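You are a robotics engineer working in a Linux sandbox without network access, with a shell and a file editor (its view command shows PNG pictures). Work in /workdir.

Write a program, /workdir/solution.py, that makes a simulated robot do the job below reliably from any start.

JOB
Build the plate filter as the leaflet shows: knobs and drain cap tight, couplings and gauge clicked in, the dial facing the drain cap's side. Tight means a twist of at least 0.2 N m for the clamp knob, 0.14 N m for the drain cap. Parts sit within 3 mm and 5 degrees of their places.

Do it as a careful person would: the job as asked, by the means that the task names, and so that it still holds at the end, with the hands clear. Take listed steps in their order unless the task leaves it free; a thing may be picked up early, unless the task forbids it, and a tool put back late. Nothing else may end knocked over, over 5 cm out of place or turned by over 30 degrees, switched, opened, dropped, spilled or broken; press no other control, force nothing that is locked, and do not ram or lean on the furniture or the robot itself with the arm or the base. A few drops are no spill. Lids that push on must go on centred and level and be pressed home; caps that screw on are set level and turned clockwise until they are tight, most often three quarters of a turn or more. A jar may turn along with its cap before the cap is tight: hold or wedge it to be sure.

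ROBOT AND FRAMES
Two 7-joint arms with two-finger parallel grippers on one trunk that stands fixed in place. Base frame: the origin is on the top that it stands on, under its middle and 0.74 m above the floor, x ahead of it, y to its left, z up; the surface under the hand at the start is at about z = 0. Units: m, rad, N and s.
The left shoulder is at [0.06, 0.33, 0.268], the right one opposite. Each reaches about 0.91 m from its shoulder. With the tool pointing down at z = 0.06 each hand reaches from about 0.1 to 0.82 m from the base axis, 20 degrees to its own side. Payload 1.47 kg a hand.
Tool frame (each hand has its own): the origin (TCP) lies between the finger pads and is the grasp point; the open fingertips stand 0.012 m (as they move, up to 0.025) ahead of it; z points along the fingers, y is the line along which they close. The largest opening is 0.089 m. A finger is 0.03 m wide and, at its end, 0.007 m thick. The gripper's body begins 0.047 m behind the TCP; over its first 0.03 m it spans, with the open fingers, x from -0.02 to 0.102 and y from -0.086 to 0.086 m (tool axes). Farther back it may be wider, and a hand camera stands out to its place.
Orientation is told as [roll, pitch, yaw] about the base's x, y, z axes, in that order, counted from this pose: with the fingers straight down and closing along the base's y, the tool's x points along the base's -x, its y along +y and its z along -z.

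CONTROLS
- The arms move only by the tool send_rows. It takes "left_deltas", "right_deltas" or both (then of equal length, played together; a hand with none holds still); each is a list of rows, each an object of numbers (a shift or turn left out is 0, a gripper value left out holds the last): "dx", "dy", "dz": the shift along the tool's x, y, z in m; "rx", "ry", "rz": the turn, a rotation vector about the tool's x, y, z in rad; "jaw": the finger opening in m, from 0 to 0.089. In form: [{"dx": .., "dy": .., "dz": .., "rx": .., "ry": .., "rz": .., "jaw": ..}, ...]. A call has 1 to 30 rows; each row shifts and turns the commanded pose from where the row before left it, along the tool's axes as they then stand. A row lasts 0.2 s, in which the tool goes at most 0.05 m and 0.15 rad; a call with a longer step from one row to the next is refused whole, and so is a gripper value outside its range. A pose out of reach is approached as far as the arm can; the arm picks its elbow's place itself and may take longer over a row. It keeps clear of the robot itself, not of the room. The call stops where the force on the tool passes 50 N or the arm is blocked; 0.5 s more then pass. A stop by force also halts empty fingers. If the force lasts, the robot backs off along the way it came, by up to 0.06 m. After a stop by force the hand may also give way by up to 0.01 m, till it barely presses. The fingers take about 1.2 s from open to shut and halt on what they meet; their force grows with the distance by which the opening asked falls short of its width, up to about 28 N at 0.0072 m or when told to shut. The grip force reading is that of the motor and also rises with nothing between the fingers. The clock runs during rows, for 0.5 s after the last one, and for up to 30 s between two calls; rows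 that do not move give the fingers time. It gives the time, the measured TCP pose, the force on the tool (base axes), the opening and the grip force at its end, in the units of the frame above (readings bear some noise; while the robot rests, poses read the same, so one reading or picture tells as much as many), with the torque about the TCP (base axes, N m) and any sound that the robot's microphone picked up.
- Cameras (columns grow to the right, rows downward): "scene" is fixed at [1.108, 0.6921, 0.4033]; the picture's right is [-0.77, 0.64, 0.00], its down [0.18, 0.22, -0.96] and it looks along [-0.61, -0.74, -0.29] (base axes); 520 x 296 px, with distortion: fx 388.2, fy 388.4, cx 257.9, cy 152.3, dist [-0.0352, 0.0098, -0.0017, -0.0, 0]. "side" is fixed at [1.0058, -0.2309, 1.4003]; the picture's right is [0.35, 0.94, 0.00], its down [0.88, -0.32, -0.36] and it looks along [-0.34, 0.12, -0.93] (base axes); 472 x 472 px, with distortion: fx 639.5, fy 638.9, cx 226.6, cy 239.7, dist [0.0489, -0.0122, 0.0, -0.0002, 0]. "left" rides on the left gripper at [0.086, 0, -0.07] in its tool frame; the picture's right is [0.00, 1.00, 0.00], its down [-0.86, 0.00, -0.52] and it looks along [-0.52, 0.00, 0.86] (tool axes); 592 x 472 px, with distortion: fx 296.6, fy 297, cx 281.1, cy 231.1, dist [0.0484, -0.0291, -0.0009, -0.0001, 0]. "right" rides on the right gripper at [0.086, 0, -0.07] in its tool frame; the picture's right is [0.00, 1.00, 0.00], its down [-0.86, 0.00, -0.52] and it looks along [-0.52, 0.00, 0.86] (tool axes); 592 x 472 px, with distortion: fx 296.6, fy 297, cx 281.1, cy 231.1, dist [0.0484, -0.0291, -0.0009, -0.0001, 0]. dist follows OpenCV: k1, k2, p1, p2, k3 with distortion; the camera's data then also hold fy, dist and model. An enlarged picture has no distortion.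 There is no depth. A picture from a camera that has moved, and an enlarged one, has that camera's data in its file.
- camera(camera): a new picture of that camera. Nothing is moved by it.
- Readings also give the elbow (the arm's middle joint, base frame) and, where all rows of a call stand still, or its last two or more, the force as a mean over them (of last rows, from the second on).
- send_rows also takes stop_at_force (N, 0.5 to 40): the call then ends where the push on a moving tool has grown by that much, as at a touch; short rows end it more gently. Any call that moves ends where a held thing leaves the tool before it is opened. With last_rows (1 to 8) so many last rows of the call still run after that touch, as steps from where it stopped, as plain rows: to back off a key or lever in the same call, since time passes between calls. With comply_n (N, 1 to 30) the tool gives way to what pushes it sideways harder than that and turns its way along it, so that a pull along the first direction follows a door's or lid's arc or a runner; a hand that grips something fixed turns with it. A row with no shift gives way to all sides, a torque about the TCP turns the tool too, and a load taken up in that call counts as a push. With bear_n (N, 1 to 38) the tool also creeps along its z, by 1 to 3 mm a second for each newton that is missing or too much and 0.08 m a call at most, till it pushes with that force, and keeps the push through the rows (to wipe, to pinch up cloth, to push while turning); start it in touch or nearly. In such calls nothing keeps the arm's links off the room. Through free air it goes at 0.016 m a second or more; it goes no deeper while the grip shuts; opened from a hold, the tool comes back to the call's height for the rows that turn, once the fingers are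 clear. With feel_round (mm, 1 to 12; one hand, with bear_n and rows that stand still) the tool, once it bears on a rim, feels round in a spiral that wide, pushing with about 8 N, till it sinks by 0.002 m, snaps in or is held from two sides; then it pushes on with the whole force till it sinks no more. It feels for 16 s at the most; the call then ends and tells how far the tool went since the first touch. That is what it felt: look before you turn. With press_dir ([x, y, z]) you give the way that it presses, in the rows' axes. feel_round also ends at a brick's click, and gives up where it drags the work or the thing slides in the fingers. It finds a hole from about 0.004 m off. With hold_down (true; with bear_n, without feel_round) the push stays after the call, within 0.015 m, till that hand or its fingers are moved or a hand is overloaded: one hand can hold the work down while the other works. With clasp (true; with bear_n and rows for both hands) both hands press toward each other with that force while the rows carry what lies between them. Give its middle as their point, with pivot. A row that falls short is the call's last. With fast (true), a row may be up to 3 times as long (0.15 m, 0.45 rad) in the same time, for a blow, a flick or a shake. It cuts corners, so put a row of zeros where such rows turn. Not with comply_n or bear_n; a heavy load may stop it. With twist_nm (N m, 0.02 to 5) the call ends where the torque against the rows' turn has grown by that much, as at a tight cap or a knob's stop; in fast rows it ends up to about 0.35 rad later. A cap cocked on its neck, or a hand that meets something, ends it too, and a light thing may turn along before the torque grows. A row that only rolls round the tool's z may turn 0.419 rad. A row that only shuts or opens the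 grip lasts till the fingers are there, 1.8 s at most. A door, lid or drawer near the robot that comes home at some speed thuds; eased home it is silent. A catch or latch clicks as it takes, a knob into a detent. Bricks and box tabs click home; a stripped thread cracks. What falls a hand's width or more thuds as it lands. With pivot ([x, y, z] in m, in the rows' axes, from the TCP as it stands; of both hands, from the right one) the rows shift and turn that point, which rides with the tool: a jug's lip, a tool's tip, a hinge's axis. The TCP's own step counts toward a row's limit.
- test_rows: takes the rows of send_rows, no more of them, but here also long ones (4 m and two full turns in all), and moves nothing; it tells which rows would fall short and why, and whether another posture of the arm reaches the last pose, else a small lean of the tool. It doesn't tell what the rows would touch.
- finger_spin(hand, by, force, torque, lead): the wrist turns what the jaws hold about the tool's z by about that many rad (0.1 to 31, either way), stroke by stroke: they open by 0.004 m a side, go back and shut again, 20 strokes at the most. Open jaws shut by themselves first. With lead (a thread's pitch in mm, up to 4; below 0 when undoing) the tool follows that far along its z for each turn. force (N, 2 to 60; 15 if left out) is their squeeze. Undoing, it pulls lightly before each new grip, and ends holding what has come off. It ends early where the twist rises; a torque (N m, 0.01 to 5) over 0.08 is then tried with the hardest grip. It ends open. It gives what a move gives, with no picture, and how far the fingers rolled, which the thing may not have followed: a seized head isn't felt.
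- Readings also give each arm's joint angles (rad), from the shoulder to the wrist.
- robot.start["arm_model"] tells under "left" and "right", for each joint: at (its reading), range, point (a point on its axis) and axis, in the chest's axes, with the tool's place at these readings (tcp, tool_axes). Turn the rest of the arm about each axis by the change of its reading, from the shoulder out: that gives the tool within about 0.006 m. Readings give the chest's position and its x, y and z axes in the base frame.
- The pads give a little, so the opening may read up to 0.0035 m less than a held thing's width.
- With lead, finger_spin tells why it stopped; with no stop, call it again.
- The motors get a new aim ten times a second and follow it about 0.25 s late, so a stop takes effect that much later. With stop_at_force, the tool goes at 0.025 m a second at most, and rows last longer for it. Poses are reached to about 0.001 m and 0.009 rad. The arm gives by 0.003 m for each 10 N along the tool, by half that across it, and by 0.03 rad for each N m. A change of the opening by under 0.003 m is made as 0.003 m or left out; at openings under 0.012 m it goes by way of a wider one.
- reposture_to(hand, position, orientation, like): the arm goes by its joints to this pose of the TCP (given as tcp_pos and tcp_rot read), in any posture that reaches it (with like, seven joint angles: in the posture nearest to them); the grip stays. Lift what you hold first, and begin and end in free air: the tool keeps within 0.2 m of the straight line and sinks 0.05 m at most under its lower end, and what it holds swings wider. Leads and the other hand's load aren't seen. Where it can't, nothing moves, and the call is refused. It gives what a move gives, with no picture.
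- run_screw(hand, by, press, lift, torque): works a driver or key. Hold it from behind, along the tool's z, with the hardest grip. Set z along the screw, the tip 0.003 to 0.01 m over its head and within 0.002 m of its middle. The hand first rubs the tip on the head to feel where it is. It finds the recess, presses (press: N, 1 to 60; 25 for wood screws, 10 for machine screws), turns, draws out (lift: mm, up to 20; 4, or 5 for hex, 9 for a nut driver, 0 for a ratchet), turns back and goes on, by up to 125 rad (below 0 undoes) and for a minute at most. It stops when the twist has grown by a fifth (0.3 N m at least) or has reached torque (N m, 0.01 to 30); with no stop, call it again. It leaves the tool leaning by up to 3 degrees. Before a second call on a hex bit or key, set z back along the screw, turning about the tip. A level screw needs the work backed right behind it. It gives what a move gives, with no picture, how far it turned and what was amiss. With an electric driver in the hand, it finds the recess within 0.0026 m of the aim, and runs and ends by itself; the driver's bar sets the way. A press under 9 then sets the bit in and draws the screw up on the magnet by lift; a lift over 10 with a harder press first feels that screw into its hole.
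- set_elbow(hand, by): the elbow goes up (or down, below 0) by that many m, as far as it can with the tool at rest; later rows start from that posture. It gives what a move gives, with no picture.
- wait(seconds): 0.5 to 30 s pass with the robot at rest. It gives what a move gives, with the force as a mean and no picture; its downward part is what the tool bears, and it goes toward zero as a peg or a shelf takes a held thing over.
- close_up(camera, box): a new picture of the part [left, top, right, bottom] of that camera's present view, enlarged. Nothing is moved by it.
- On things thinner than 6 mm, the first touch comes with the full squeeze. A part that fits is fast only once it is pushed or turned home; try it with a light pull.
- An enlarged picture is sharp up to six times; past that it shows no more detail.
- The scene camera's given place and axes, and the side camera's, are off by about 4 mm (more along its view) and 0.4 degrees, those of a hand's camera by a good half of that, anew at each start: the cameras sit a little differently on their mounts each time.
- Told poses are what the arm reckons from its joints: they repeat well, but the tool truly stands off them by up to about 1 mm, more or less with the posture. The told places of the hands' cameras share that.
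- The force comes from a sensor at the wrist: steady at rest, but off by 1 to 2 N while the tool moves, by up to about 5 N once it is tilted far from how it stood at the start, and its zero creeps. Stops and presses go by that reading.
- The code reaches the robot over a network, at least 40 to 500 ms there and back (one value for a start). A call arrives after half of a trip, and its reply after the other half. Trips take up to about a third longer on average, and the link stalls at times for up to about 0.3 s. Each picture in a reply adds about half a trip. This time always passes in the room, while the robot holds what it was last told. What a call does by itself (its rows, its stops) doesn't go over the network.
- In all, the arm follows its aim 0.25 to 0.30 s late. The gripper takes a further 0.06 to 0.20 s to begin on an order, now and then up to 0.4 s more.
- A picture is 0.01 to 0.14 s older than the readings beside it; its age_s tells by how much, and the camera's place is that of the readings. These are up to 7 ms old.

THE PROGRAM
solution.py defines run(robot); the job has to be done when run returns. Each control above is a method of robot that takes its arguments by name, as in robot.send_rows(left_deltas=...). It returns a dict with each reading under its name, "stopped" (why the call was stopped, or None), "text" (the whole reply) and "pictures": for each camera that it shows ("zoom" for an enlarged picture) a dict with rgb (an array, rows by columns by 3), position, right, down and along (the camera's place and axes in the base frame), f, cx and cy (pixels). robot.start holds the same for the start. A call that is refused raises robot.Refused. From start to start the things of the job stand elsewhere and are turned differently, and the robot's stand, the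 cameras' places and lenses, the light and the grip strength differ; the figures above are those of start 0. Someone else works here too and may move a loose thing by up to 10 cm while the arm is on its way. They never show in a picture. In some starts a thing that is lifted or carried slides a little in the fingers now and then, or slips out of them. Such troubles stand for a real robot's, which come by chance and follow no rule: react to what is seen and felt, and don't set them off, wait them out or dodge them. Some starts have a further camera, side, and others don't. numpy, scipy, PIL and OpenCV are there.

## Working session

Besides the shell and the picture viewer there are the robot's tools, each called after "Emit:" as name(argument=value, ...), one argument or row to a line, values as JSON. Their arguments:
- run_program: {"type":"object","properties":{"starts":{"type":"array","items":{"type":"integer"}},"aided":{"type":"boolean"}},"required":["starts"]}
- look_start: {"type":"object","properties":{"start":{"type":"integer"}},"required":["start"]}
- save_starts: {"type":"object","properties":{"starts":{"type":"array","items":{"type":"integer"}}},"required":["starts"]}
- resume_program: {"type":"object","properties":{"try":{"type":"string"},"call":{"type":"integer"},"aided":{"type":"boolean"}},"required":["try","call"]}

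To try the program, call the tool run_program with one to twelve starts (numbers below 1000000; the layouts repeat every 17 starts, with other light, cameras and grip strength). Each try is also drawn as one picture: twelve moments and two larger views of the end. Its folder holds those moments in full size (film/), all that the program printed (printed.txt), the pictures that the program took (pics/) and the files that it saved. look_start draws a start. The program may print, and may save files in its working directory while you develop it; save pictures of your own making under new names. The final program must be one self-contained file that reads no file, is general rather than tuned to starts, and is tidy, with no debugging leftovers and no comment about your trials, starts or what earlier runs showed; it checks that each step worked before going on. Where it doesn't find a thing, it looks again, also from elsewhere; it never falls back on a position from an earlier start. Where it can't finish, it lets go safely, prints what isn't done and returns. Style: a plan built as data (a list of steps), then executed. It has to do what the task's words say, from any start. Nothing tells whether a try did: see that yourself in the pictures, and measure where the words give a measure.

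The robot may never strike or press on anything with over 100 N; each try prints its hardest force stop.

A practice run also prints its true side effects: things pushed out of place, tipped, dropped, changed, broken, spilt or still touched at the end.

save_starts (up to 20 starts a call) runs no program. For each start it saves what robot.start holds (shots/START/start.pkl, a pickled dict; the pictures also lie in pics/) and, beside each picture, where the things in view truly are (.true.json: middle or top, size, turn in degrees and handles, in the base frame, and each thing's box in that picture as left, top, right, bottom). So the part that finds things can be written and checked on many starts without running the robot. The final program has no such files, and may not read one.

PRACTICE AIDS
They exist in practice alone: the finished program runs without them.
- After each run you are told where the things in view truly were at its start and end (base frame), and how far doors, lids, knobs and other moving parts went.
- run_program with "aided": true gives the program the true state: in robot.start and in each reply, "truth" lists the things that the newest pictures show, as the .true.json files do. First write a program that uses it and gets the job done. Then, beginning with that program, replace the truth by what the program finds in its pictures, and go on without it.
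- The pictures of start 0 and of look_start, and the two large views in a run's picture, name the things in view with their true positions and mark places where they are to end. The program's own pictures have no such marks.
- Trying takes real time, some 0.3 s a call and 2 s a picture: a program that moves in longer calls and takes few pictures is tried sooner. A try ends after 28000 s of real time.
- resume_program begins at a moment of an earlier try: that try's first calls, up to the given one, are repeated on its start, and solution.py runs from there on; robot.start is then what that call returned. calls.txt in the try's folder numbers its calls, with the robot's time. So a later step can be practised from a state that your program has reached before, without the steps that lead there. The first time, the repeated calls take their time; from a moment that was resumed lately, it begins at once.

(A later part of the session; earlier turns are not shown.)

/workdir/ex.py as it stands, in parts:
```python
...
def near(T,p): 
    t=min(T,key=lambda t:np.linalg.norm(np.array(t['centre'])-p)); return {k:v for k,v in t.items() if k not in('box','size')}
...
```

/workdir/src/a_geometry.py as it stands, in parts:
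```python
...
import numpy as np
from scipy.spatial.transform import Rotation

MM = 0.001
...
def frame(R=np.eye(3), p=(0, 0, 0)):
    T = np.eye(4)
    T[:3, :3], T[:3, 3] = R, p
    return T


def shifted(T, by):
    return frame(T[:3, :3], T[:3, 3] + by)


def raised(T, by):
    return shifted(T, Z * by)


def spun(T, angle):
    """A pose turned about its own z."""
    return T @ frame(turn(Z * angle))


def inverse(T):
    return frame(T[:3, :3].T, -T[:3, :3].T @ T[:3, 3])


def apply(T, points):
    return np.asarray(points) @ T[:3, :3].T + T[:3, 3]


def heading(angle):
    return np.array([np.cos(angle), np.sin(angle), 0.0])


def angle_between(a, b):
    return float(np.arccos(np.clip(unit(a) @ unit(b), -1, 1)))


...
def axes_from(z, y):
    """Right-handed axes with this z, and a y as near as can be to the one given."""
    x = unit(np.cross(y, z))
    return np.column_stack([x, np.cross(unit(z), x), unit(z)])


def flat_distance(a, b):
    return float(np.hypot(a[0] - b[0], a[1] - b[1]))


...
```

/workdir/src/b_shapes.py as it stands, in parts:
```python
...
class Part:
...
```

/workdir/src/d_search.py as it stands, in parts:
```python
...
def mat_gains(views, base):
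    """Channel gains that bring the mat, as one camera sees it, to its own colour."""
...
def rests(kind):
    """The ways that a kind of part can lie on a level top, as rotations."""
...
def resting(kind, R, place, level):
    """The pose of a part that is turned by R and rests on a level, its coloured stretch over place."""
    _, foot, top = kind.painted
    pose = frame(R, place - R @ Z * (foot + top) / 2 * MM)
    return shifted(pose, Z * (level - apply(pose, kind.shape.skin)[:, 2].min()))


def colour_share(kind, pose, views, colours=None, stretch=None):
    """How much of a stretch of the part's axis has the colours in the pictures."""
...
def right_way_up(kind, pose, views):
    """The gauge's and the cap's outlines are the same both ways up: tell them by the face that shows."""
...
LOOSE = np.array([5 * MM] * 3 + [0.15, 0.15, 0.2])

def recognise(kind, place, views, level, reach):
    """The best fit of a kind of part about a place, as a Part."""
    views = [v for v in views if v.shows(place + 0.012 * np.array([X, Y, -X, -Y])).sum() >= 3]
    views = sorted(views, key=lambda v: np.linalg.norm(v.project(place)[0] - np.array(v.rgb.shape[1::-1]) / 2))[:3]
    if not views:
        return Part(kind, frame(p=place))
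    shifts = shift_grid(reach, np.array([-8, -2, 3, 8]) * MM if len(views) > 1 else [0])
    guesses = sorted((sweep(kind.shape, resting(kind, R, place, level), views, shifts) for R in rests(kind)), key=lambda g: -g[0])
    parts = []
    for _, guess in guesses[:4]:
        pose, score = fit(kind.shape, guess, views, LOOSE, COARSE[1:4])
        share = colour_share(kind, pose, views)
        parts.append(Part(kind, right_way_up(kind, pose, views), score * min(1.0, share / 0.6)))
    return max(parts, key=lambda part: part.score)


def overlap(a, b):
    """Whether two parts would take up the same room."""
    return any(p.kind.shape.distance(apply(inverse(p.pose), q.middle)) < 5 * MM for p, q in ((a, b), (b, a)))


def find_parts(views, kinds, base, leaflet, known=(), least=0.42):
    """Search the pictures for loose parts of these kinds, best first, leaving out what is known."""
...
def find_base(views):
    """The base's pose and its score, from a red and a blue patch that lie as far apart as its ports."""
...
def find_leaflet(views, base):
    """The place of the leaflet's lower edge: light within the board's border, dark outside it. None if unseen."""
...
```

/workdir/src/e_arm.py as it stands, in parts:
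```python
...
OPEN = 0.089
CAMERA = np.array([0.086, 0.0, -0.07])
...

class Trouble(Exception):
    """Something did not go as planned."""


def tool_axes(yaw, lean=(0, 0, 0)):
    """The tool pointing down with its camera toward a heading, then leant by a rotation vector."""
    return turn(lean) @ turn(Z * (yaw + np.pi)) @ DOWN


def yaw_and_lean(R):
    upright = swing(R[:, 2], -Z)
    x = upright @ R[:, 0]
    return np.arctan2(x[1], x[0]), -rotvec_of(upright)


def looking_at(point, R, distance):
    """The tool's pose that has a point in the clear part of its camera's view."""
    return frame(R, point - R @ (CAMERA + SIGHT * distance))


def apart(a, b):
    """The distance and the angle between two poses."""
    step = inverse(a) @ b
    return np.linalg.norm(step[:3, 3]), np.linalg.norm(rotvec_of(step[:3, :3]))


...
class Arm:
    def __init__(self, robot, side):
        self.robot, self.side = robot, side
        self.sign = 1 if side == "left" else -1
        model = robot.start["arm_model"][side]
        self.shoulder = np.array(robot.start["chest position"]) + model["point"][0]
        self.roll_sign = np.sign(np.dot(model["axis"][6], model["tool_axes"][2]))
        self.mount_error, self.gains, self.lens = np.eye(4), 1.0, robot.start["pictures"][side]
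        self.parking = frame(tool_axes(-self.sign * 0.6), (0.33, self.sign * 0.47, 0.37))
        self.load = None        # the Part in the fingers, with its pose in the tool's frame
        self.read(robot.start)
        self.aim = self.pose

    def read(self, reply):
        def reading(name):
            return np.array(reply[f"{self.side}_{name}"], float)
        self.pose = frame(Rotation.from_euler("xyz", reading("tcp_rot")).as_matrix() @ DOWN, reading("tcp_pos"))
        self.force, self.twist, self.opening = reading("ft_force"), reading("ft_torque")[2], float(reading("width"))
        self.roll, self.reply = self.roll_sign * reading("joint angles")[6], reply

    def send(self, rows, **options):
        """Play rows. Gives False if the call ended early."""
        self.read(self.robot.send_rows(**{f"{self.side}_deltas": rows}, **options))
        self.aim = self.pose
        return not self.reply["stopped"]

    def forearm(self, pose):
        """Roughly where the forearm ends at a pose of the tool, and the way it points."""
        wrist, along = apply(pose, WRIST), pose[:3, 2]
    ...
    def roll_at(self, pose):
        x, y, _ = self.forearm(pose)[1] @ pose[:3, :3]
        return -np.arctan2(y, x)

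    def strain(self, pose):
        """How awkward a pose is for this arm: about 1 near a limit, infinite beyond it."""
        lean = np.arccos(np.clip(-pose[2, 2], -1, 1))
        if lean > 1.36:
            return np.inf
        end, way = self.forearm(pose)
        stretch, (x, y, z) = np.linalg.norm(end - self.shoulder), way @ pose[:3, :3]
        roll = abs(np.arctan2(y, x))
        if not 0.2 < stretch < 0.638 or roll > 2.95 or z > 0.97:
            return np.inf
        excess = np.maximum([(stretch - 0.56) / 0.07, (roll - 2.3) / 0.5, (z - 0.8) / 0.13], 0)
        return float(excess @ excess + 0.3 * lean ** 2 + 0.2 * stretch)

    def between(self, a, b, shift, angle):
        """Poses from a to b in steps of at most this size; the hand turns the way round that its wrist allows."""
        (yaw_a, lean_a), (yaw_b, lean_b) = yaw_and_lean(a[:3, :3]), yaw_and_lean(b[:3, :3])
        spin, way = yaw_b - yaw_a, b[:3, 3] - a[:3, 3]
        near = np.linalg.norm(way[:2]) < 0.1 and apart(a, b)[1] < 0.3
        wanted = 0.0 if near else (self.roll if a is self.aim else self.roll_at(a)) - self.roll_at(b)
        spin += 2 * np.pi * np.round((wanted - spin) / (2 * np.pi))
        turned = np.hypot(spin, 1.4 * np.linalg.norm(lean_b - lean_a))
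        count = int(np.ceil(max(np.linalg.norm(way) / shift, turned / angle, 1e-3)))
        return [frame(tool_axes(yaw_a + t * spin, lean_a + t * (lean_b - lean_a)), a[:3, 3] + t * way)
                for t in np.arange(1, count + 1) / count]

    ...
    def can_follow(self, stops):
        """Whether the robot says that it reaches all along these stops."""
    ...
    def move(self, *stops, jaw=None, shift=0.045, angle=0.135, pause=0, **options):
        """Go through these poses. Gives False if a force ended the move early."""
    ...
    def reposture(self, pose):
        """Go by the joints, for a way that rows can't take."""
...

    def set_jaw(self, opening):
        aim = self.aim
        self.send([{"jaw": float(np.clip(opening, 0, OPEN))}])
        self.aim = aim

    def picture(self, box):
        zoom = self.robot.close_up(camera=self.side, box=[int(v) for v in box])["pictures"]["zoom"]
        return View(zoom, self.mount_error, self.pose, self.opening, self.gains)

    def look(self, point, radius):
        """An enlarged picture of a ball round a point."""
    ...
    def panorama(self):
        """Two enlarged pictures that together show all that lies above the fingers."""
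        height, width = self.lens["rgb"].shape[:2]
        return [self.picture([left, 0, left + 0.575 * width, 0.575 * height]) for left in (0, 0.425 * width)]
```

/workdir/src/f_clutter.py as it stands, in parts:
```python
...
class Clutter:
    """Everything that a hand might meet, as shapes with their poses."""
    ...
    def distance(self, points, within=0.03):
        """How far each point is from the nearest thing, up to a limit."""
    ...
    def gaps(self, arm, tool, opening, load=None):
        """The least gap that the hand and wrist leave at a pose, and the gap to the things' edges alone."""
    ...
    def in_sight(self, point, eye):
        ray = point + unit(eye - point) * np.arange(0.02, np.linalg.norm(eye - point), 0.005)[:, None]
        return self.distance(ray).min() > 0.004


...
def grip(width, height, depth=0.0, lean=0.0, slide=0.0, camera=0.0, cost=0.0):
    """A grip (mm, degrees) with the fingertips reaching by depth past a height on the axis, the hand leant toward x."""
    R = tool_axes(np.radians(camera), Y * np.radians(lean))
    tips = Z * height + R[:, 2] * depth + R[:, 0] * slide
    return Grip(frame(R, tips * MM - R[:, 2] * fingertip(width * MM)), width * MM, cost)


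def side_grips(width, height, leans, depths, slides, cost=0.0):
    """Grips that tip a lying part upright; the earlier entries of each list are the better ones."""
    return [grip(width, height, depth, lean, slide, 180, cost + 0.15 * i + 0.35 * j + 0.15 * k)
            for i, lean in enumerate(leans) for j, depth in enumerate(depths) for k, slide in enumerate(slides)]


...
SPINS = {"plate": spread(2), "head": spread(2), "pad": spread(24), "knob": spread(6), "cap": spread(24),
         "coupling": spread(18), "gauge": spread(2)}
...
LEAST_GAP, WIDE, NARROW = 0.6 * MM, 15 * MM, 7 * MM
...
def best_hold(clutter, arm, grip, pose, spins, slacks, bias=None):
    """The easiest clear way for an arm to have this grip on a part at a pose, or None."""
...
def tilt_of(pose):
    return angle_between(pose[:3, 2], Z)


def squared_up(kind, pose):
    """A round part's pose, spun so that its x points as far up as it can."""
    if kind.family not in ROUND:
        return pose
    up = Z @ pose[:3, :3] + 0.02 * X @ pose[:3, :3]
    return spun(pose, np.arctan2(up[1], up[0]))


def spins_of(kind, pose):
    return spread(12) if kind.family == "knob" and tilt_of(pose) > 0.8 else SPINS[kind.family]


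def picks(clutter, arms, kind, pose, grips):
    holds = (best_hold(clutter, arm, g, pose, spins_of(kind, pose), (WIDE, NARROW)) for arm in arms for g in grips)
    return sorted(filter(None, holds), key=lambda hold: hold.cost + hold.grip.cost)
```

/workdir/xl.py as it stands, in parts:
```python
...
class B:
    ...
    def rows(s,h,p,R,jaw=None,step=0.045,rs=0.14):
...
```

```bash
cd /workdir; python - <<'EOF'
import re
p='src/e_arm.py'; s=open(p).read()
s=s.replace('''class Trouble(Exception):
    """Something did not go as planned."""
''','''class Trouble(Exception):
    """Something did not go as planned."""


class Slipped(Trouble):
    """A part has left the fingers."""
''')
s=s.replace('''        self.load = None        # the Part in the fingers, with its pose in the tool's frame
''','''        self.load = None        # the Part in the fingers, with its pose in the tool's frame
        self.jaw, self.shunned = OPEN, []
''')
s=s.replace('''        self.read(self.robot.send_rows(**{f"{self.side}_deltas": rows}, **options))
        self.aim = self.pose
        return not self.reply["stopped"]
''','''        self.read(self.robot.send_rows(**{f"{self.side}_deltas": rows}, **options))
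        self.aim, self.jaw = self.pose, rows[-1].get("jaw", self.jaw)
        if self.load and ("left the tool" in (self.reply["stopped"] or "") or self.opening < self.jaw + MM):
            raise Slipped(f"the {self.load.kind.name} slipped out of the fingers")
        return not self.reply["stopped"]
''')
s=s.replace('''        return float(excess @ excess + 0.3 * lean ** 2 + 0.2 * stretch)
''','''        failures = sum(np.all(np.less(apart(pose, other), (0.03, 0.2))) for other in self.shunned)
        return float(excess @ excess + 0.3 * lean ** 2 + 0.2 * stretch + failures)
''')
s=s.replace('''        wanted = 0.0 if near else (self.roll if a is self.aim else self.roll_at(a)) - self.roll_at(b)
''','''        wanted = 0.0 if near else (self.roll if apart(a, self.aim)[1] < 0.3 else self.roll_at(a)) - self.roll_at(b)
''')
s=s.replace('''    def set_jaw(self, opening):
        aim = self.aim
        self.send([{"jaw": float(np.clip(opening, 0, OPEN))}])
        self.aim = aim
''','''    def set_jaw(self, opening):
        aim = self.aim
        self.send([{"jaw": float(np.clip(opening, 0, OPEN))}])
        self.aim = aim

    def height_over(self, pose):
        return self.pose[2, 3] - pose[2, 3]
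''')
open(p,'w').write(s)

p='src/f_clutter.py'; s=open(p).read()
a=s.index('def side_grips'); b=s.index('SPINS = ')
s=s[:a]+'''def side_grips(width, height, leans, depths, slides, camera=180, cost=0.0):
    """Grips on a lying part; the earlier entries of each list are the better ones."""
    return [grip(width, height, depth, lean, slide, camera, cost + 0.15 * i + 0.35 * j + 0.15 * k)
            for i, lean in enumerate(leans) for j, depth in enumerate(depths) for k, slide in enumerate(slides)]


GRIPS = {       # with which a part can be put in its place
    "plate": [grip(56, h, camera=90, cost=c) for h, c in ((1.0, 0), (2.2, 0.6), (4, 2))],
    "head": [grip(56, h, camera=90, cost=c) for h, c in ((2, 0), (4, 0.4), (7, 1.2), (9.5, 2.5))],
    "pad": [grip(46, h, cost=c) for h, c in ((1.4, 0), (2.6, 1.5), (3.8, 3))],
    "knob": [grip(27.5, 16), grip(27.5, 21, cost=1)],
    "cap": [grip(25.7, h, lean=lean, camera=camera, cost=0.1 * (h - 4) + 0.01 * lean)
            for lean, camera, h in ((0, 0, 4), (0, 0, 8), (15, 0, 6), (15, 180, 6), (25, 0, 8.5), (25, 180, 8.5))],
    "coupling": side_grips(20, 22, (60, 68, 52, 75), (6.5, 4.5, 3), (4, 0, 8, -4))
    + side_grips(20, 22, (45, 38), (6.5, 4.5), (0, -4), camera=0, cost=0.5),
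    "gauge": side_grips(40, 54, (45, 55, 65, 38), (5.5, 3.5, 1.5), (0, 5, -5), camera=0)
    + side_grips(40, 54, (60, 68, 75), (5.5, 3.5, 1.5), (0, -5, 5)),
}
SPARE_GRIPS = {     # with which it can only be laid down elsewhere, or another way up
    "plate": [grip(56, 1.0, lean=90 + lean, camera=camera, cost=3) for lean in () for camera in ()],
    "head": [], "pad": [],
    "knob": [g for camera in (0, 180) for g in side_grips(28.5, 24.5, (45, 60, 90, 120, 135), (8, 5), (0,), camera, 1)]
    + [grip(28.5, 28, lean=180, cost=1)],
    "cap": [g for camera in (0, 180) for g in side_grips(25.7, 9, (45, 60, 90, 135), (3,), (0,), camera, 1)],
    "coupling": [g for camera in (0, 180) for g in side_grips(20, 22, (90, 105, 120), (6.5, 4.5, 3), (0, 6, -6), camera)],
    "gauge": [g for camera in (0, 180) for g in side_grips(40, 54, (90, 105), (6.5, 4, 1.5), (0, 6, -6), camera)],
}
'''.replace('''    "plate": [grip(56, 1.0, lean=90 + lean, camera=camera, cost=3) for lean in () for camera in ()],
    "head": [], "pad": [],
''','')+s[b:]
a=s.index('def picks(')
s=s[:a].rstrip()+'\n'
open(p,'w').write(s)
EOF
cat > src/g_bench.py <<'EOF'


# ---------------------------------------------------------------- the bench: what is where, and getting about

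CLEARANCE = 12 * MM
STANDING = np.array([1.5 * MM, 1.5 * MM, 0.4 * MM, 0.001, 0.001, 0.02])
SURE = 0.5


def overhead(yaw, lean=0.35):
    """The tool's axes with its camera toward a heading; the default lean makes the camera look straight down."""
    return tool_axes(yaw, lean * np.cross(-Z, heading(yaw)))


def eye_of(tool):
    return apply(tool, CAMERA)


class Bench:
    def __init__(self, robot):
        self.arms = [Arm(robot, "left"), Arm(robot, "right")]
        self.base = self.mat = self.leaflet = None
        self.loose, self.built, self.mistakes, self.lost = [], [], [], []

    def things(self, without=None):
        parts = [(p.kind.shape, p.pose) for p in self.loose + self.built if p is not without]
        return [(BASE, self.base), *parts]

    def clutter(self, without=None):
        boards = [self.leaflet] if self.leaflet is not None else [self.mat @ at(-140, y) for y in (-200, 200)]
        room = [(ROOM, self.mat), (MAT_SHAPE, self.mat)] + [(LEAFLET, board @ LEAFLET_LEAN) for board in boards]
        return Clutter(room + self.things(without))

    def set_base(self, pose):
        """Take note of where the base stands now; what is built on it goes along."""
        level = frame(axes_from(Z, pose[:3, 1]), (*pose[:2, 3], self.mat[2, 3]))
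        for part in self.built:
            part.pose = level @ inverse(self.base) @ part.pose
        self.base = level

    # ---- moving

    def go(self, arm, goal, jaw=None):
        """Up, across and down to a pose, with the other arm out of the way."""
        for other in self.arms:
            if other is not arm and apart(other.pose, other.parking)[0] > 0.03:
                self.travel(other, other.parking, OPEN)
        self.travel(arm, goal, jaw)

    def travel(self, arm, goal, jaw):
        clutter, opening = self.clutter(), max(arm.opening, jaw or 0)
        for height in np.arange(0.06, 0.42, 0.02):
            a, b = (raised(pose, max(height - pose[2, 3], 0)) for pose in (arm.aim, goal))
            if all(clutter.gaps(arm, pose, opening, arm.load)[0] > CLEARANCE for pose in [a, *arm.between(a, b, 0.015, 0.15)]):
                break
        if jaw is not None and jaw > arm.opening and apart(a, arm.aim)[0] > 0.01:
            arm.move(a)
        if apart(arm.aim, goal)[0] > 0.06 or apart(arm.aim, goal)[1] > 0.4:
            if not arm.can_follow([a, b, goal]):
                arm.move(raised(a, max(0.3 - a[2, 3], 0)))
                a = b = raised(b, max(0.25 - b[2, 3], 0))
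                arm.reposture(b)
        arm.move(a, b, goal, jaw=jaw, pause=1)
        if np.any(np.greater(apart(arm.pose, goal), (5 * MM, 0.05))):
            arm.shunned.append(goal)
            raise Trouble(f"the {arm.side} hand did not get to where it was sent")

    # ---- looking

    def viewpoints(self, arm, point, distance, near, without=None):
        """Clear poses from which an arm's camera sees a point, those most like another pose first."""
        clutter, hiding, yaw = self.clutter(), self.clutter(without), yaw_and_lean(near[:3, :3])[0]
        poses = [looking_at(point, overhead(yaw + spin, lean), distance + farther)
                 for spin in spread(12) for lean in (0.35, 0, -0.3) for farther in (0, 0.06)]
        costs = [arm.strain(pose) + 0.3 * abs(arm.roll_at(pose) - arm.roll_at(near)) + 0.4 * apart(pose, near)[1]
                 + 5 * (np.linalg.norm(eye_of(pose) - point) - distance) for pose in poses]
        for k in np.argsort(costs):
            if np.isfinite(costs[k]) and clutter.gaps(arm, poses[k], OPEN)[0] > CLEARANCE + 3 * MM:
                if hiding.in_sight(point, eye_of(poses[k])):
                    yield poses[k]

    def look_from(self, arm, pose, point, radius, without=None, jaw=OPEN):
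        self.go(arm, pose, jaw)
        view = arm.look(point, radius)
        view.in_the_way = self.things(without)
        return view

    def look_twice(self, arm, point, radius, near, without=None, distance=0.17, jaw=OPEN):
        """Pictures of a place from two sides; the hand ends up turned much like a given pose."""
        poses = self.viewpoints(arm, point, distance, near, without)
        last = next(poses, None)
        if last is None:
            raise Trouble("no view of the place")
        aside = itertools.islice((p for p in poses if angle_between(eye_of(p) - point, eye_of(last) - point) > 0.45), 4)
        first = sorted(aside, key=lambda pose: abs(arm.roll_at(pose) - arm.roll))[:1]
        return [self.look_from(arm, pose, point, radius, without, jaw) for pose in (*first, last)]

    def nearest_arm(self, point):
        return min(self.arms, key=lambda arm: flat_distance(arm.shoulder, point))

    # ---- finding the base and the parts

    def locate_base(self):
        arm, other = self.arms
        for each in self.arms:
            each.move(raised(each.aim, max(0.33 - each.aim[2, 3], 0)), jaw=OPEN)
        other.move(other.parking)
        height, width = arm.lens["rgb"].shape[:2]
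        for x, y, yaw in ((0.53, 0.03, 0), (0.5, 0.03, -0.8), (0.45, -0.12, -0.4), (0.55, 0.2, 0), (0.4, 0.1, 0.5)):
            arm.move(looking_at(np.array([x, y, 0]), overhead(yaw), 0.41))
            views = [arm.picture([0.15 * width, 0, 0.85 * width, 0.7 * height]), *arm.panorama()]
            base, score = find_base(views)
            if score > SURE:
                self.base = self.mat = frame(axes_from(Z, base[:3, 1]), (*base[:2, 3], MAT_THICKNESS * MM))
                return
        raise Trouble("the base is not to be seen")

    def calibrate(self, arm):
        """Learn how a hand's camera sits on its mount, from pictures of the base taken all round."""
        middle = apply(self.base, (0.02, 0, 0.04))
        ahead = np.arctan2(*(middle - arm.shoulder)[1::-1])
        views = []
        for spin, leans in sorted(((-2.3, (0.6, 0.35)), (-1.2, (0, 0.35)), (0, (0.65, 0.35)), (1.2, (0, 0.35)), (2.3, (0.2, 0.35))),
                                  key=lambda look: -look[0] * np.sign(arm.roll or 1)):
            poses = [looking_at(middle, overhead(ahead + spin, lean), 0.28) for lean in leans]
            views += [self.look_from(arm, pose, middle, 0.115, jaw=OPEN) for pose in poses if arm.strain(pose) < 1.5][:1]
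        for view in views:
            view.in_the_way = []
        base, _ = fit(BASE, self.base, views, STANDING * (3, 3, 1, 1, 1, 2), COARSE[:2])
        base, score = fit(BASE, base, views, STANDING, COARSE, calibrate=True)
        if len(views) < 3 or score < SURE:
            raise Trouble(f"the {arm.side} camera gives no clear picture of the base")
        arm.mount_error, arm.gains = inverse(views[0].told) @ views[0].camera, mat_gains(views, self.mat)
        self.set_base(base)
        self.mat = self.base

    def scan(self, arm, height=0.36, offset=0.0):
        """Pictures of an arm's side of the bench, taken from straight above."""
        places = [apply(self.mat, (0.03 + offset, y + offset, 0)) for y in np.linspace(-0.37, 0.41, 7)]
        views = []
        for place in sorted((p for p in places if self.nearest_arm(p) is arm), key=lambda p: arm.sign * p[1]):
            poses = [looking_at(place, overhead(yaw), height) for yaw in (-np.pi / 2, np.pi / 2)]
            pose = min(poses, key=lambda p: arm.strain(p) + 0.3 * abs(arm.roll_at(p) - arm.roll))
            self.go(arm, raised(pose, max(0.05 - self.clutter().gaps(arm, pose, OPEN)[0] - 0.02, 0) * 3), OPEN)
            views += arm.panorama()
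        return views

    def survey(self):
        self.locate_base()
        views = []
        for arm in self.arms:
            self.calibrate(arm)
            views += self.scan(arm)
        self.leaflet = find_leaflet(views, self.mat)
        self.take_stock(views)

    def missing(self):
        return [kind for kind in KINDS.values() if sum(p.kind is kind for p in self.loose + self.built) < kind.count]

    def take_stock(self, views):
        """Look in these pictures for the parts whose places aren't known."""
        for view in views:
            view.in_the_way = [(BASE, self.base)] + [(p.kind.shape, p.pose) for p in self.built]
        for part in find_parts(views, self.missing(), self.base, self.leaflet, self.loose + self.built):
            doubted = any(p.kind is part.kind and flat_distance(p.middle, part.middle) < 0.01 and part.score < p.score + 0.1
                          for p in self.mistakes)
            if part.kind in self.missing() and not doubted:
                self.loose.append(part)

    def search_round(self, place):
        """Look for what is missing about the place where it was last known to be."""
        arm, place = self.nearest_arm(place), np.array([*place[:2], self.mat[2, 3]])
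        views, eyes = [], []
        for pose in self.viewpoints(arm, place + Z * 0.05, 0.27, arm.pose):
            if all(np.linalg.norm(eye_of(pose) - eye) > 0.13 for eye in eyes):
                self.go(arm, pose, OPEN)
                views += arm.panorama()
                eyes.append(eye_of(pose))
            if len(eyes) == 3:
                break
        self.take_stock(views)

    def stock_of(self, kind):
        """The loose parts of a kind, after a search for any that are lost."""
        while self.lost:
            self.search_round(self.lost.pop())
        for height, offset in ((0.3, 0.04), (0.27, -0.04)):
            if not any(p.kind is kind for p in self.loose):
                self.take_stock([view for arm in self.arms for view in self.scan(arm, height, offset)])
        parts = [p for p in self.loose if p.kind is kind]
        if not parts:
            raise Trouble(f"no {kind.name} is to be seen")
        return parts

    def examine(self, arm, part, near, jaw):
        """Measure a loose part from close by. Gives False, and forgets it, if it isn't there."""
        kind = part.kind
        views = self.look_twice(arm, part.middle, kind.shape.reach + 0.02, near, part, jaw=jaw)
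        level = apply(part.pose, kind.shape.skin)[:, 2].min()
        guesses = (part.pose, recognise(kind, part.middle, views, level, 0.014).pose)
        seen = max((measure(kind, guess, views) for guess in guesses), key=lambda p: p.score)
        if seen.score < SURE:
            self.loose.remove(part)
            self.mistakes.append(part)
            self.lost.append(part.middle)
            return False
        part.pose, part.score = seen.pose, seen.score
        return True
EOF
cat > src/h_routes.py <<'EOF'


# ---------------------------------------------------------------- choosing how a part gets to its place

@dataclass(eq=False)
class Route:
    """One hand takes a part up and puts it down: in its seat, or else on the mat."""
    part: Part
    pick: Hold
    put: Hold
    seat: np.ndarray
    final: bool
    cost: float


def pick_hold(clutter, arm, grip, kind, pose):
    return best_hold(clutter, arm, grip, pose, spins_of(kind, pose), (WIDE, NARROW))


def picks(clutter, arms, kind, pose, grips):
    holds = (pick_hold(clutter, arm, g, kind, pose) for arm in arms for g in grips)
    return sorted(filter(None, holds), key=lambda hold: hold.cost + hold.grip.cost)


def seat_hold(clutter, arm, grip, kind, seat, picked_at):
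    """The hold that puts a part in its seat: a knob with room left to turn it, the gauge facing the right way."""
    def bias(spin):
        if kind.family == "knob":
            return 0.5 * abs(arm.roll_at(spun(seat, spin) @ grip.tool) + 2.0)
        return 2 * (kind.family == "gauge") * angle_between(heading(spin), heading(picked_at))
    spins = spread(24) if kind.family in ("knob", "gauge") else SPINS[kind.family]
    return best_hold(clutter, arm, grip, seat, picked_at + spins, (NARROW,), bias)


def direct_route(bench, part, seat, arms):
    kind, clutter, best = part.kind, bench.clutter(part), None
    for pick in picks(clutter, arms, kind, squared_up(kind, part.pose), GRIPS[kind.family]):
        cost = pick.cost + pick.grip.cost
        if best and cost > best.cost - 0.3:
            break
        put = seat_hold(clutter, pick.arm, pick.grip, kind, seat, pick.spin)
        if put and (not best or cost + put.cost < best.cost):
            best = Route(part, pick, put, seat, True, cost + put.cost)
    return best


def free_spots(bench, clutter, kind):
    """Places on the mat with room for a part, well apart; first those that both arms reach with ease."""
    grid = itertools.product(range(MAT[0] + 35, MAT[1] - 34, 12), range(MAT[2] + 35, MAT[3] - 34, 12), [0])
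    grid = apply(bench.mat, np.array(list(grid)) * MM)
    grid = grid[clutter.distance(grid + Z * 4 * MM) > 3 * MM]
    standing = clutter.cloud[clutter.cloud[:, 2] > bench.mat[2, 3] + 2 * MM]
    room = KDTree(standing[:, :2]).query(grid[:, :2])[0] - kind.shape.reach
    stretch = np.max([np.linalg.norm(grid - arm.shoulder, axis=1) for arm in bench.arms], axis=0)
    spots = []
    for k in np.argsort(stretch - 4 * np.minimum(room, 0.03)):
        if room[k] > 5 * MM and all(flat_distance(grid[k], spot) > 0.045 for spot in spots):
            spots.append(grid[k])
    return spots


def lying_at(kind, R, spot):
    pose = resting(kind, R, spot, spot[2] + 0.5 * MM)
    return squared_up(kind, shifted(pose, (spot - apply(pose, kind.shape.middle)) * (1, 1, 0)))


def best_few(holds, count):
    """The first few holds of each arm, with the hand leant in as many ways as there are."""
    chosen = {}
    for hold in holds:
        chosen.setdefault(hold.arm, {}).setdefault(tuple(hold.grip.tool[:3, 0].round(2)), hold)
    return [hold for ways in chosen.values() for hold in list(ways.values())[:count]]


def detour(bench, part, seat, arms):
    """A route to a spot on the mat from which the part can go on to its seat, or else lies nearer to upright."""
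    kind, clutter = part.kind, bench.clutter(part)
    firsts = best_few(picks(clutter, arms, kind, squared_up(kind, part.pose), GRIPS[kind.family] + SPARE_GRIPS.get(kind.family, [])), 4)
    lasts = (seat_hold(clutter, arm, g, kind, seat, np.pi * (kind.family == "gauge")) for arm in bench.arms for g in GRIPS[kind.family])
    lasts = best_few(sorted(filter(None, lasts), key=lambda hold: hold.cost + hold.grip.cost), 2)
    routes = []
    for spot in free_spots(bench, clutter, kind)[:14] if firsts else ():
        for R in rests(kind):
            pose = lying_at(kind, R, spot)
            if tilt_of(pose) > tilt_of(part.pose) + 0.6 and kind.family not in ("coupling", "gauge"):
                continue
            onward = ((last, pick_hold(clutter, last.arm, last.grip, kind, pose)) for last in lasts)
            righted = 20 if tilt_of(pose) < tilt_of(part.pose) - 0.9 else np.inf
            rest = min((last.cost + last.grip.cost + pick.cost for last, pick in onward if pick), default=righted)
            for pick in firsts if rest < min((route.cost for route in routes), default=np.inf) else ():
                put = best_hold(clutter, pick.arm, pick.grip, pose, spins_of(kind, pose), (NARROW,))
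                if put:
                    routes.append(Route(part, pick, put, pose, False, rest + pick.cost + pick.grip.cost + put.cost))
        if any(route.cost < 3 for route in routes):
            break
    return min(routes, key=lambda route: route.cost, default=None)


DETOUR_COST = 2.0


def best_route(bench, parts, seat, arms):
    """The easiest way for one of these parts toward a seat."""
    routes = [route for part in parts if (route := direct_route(bench, part, seat, arms))]
    if min((route.cost for route in routes), default=np.inf) > DETOUR_COST + 2:
        routes += [route for part in parts if (route := detour(bench, part, seat, arms))]
    if not routes:
        raise Trouble(f"there is no clear way to take the {parts[0].kind.name} to its place")
    return min(routes, key=lambda route: route.cost + DETOUR_COST * (not route.final))
EOF
python - <<'EOF'
p='/workdir/src/a_geometry.py'; s=open(p).read()
s=s.replace("from scipy.spatial.transform import Rotation","from scipy.spatial import KDTree\nfrom scipy.spatial.transform import Rotation")
open(p,'w').write(s)
p='/workdir/src/d_search.py'; s=open(p).read()
s=s.replace('''def recognise(kind, place, views, level, reach):''','''def measure(kind, guess, views, scales=COARSE, slack=LOOSE):
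    """A Part fitted to the pictures from a guess at its pose, scored by its edges and its colour."""
    pose, score = fit(kind.shape, guess, views, slack, scales)
    return Part(kind, right_way_up(kind, pose, views), score * min(1.0, colour_share(kind, pose, views) / 0.6))


def recognise(kind, place, views, level, reach):''')
a=s.index("    parts = []\n    for _, guess in guesses[:4]"); b=s.index("def overlap")
s=s[:a]+"    return max((measure(kind, guess, views, COARSE[1:4]) for _, guess in guesses[:4]), key=lambda part: part.score)\n\n\n"+s[b:]
open(p,'w').write(s)
EOF
```

```text
(no output)
```

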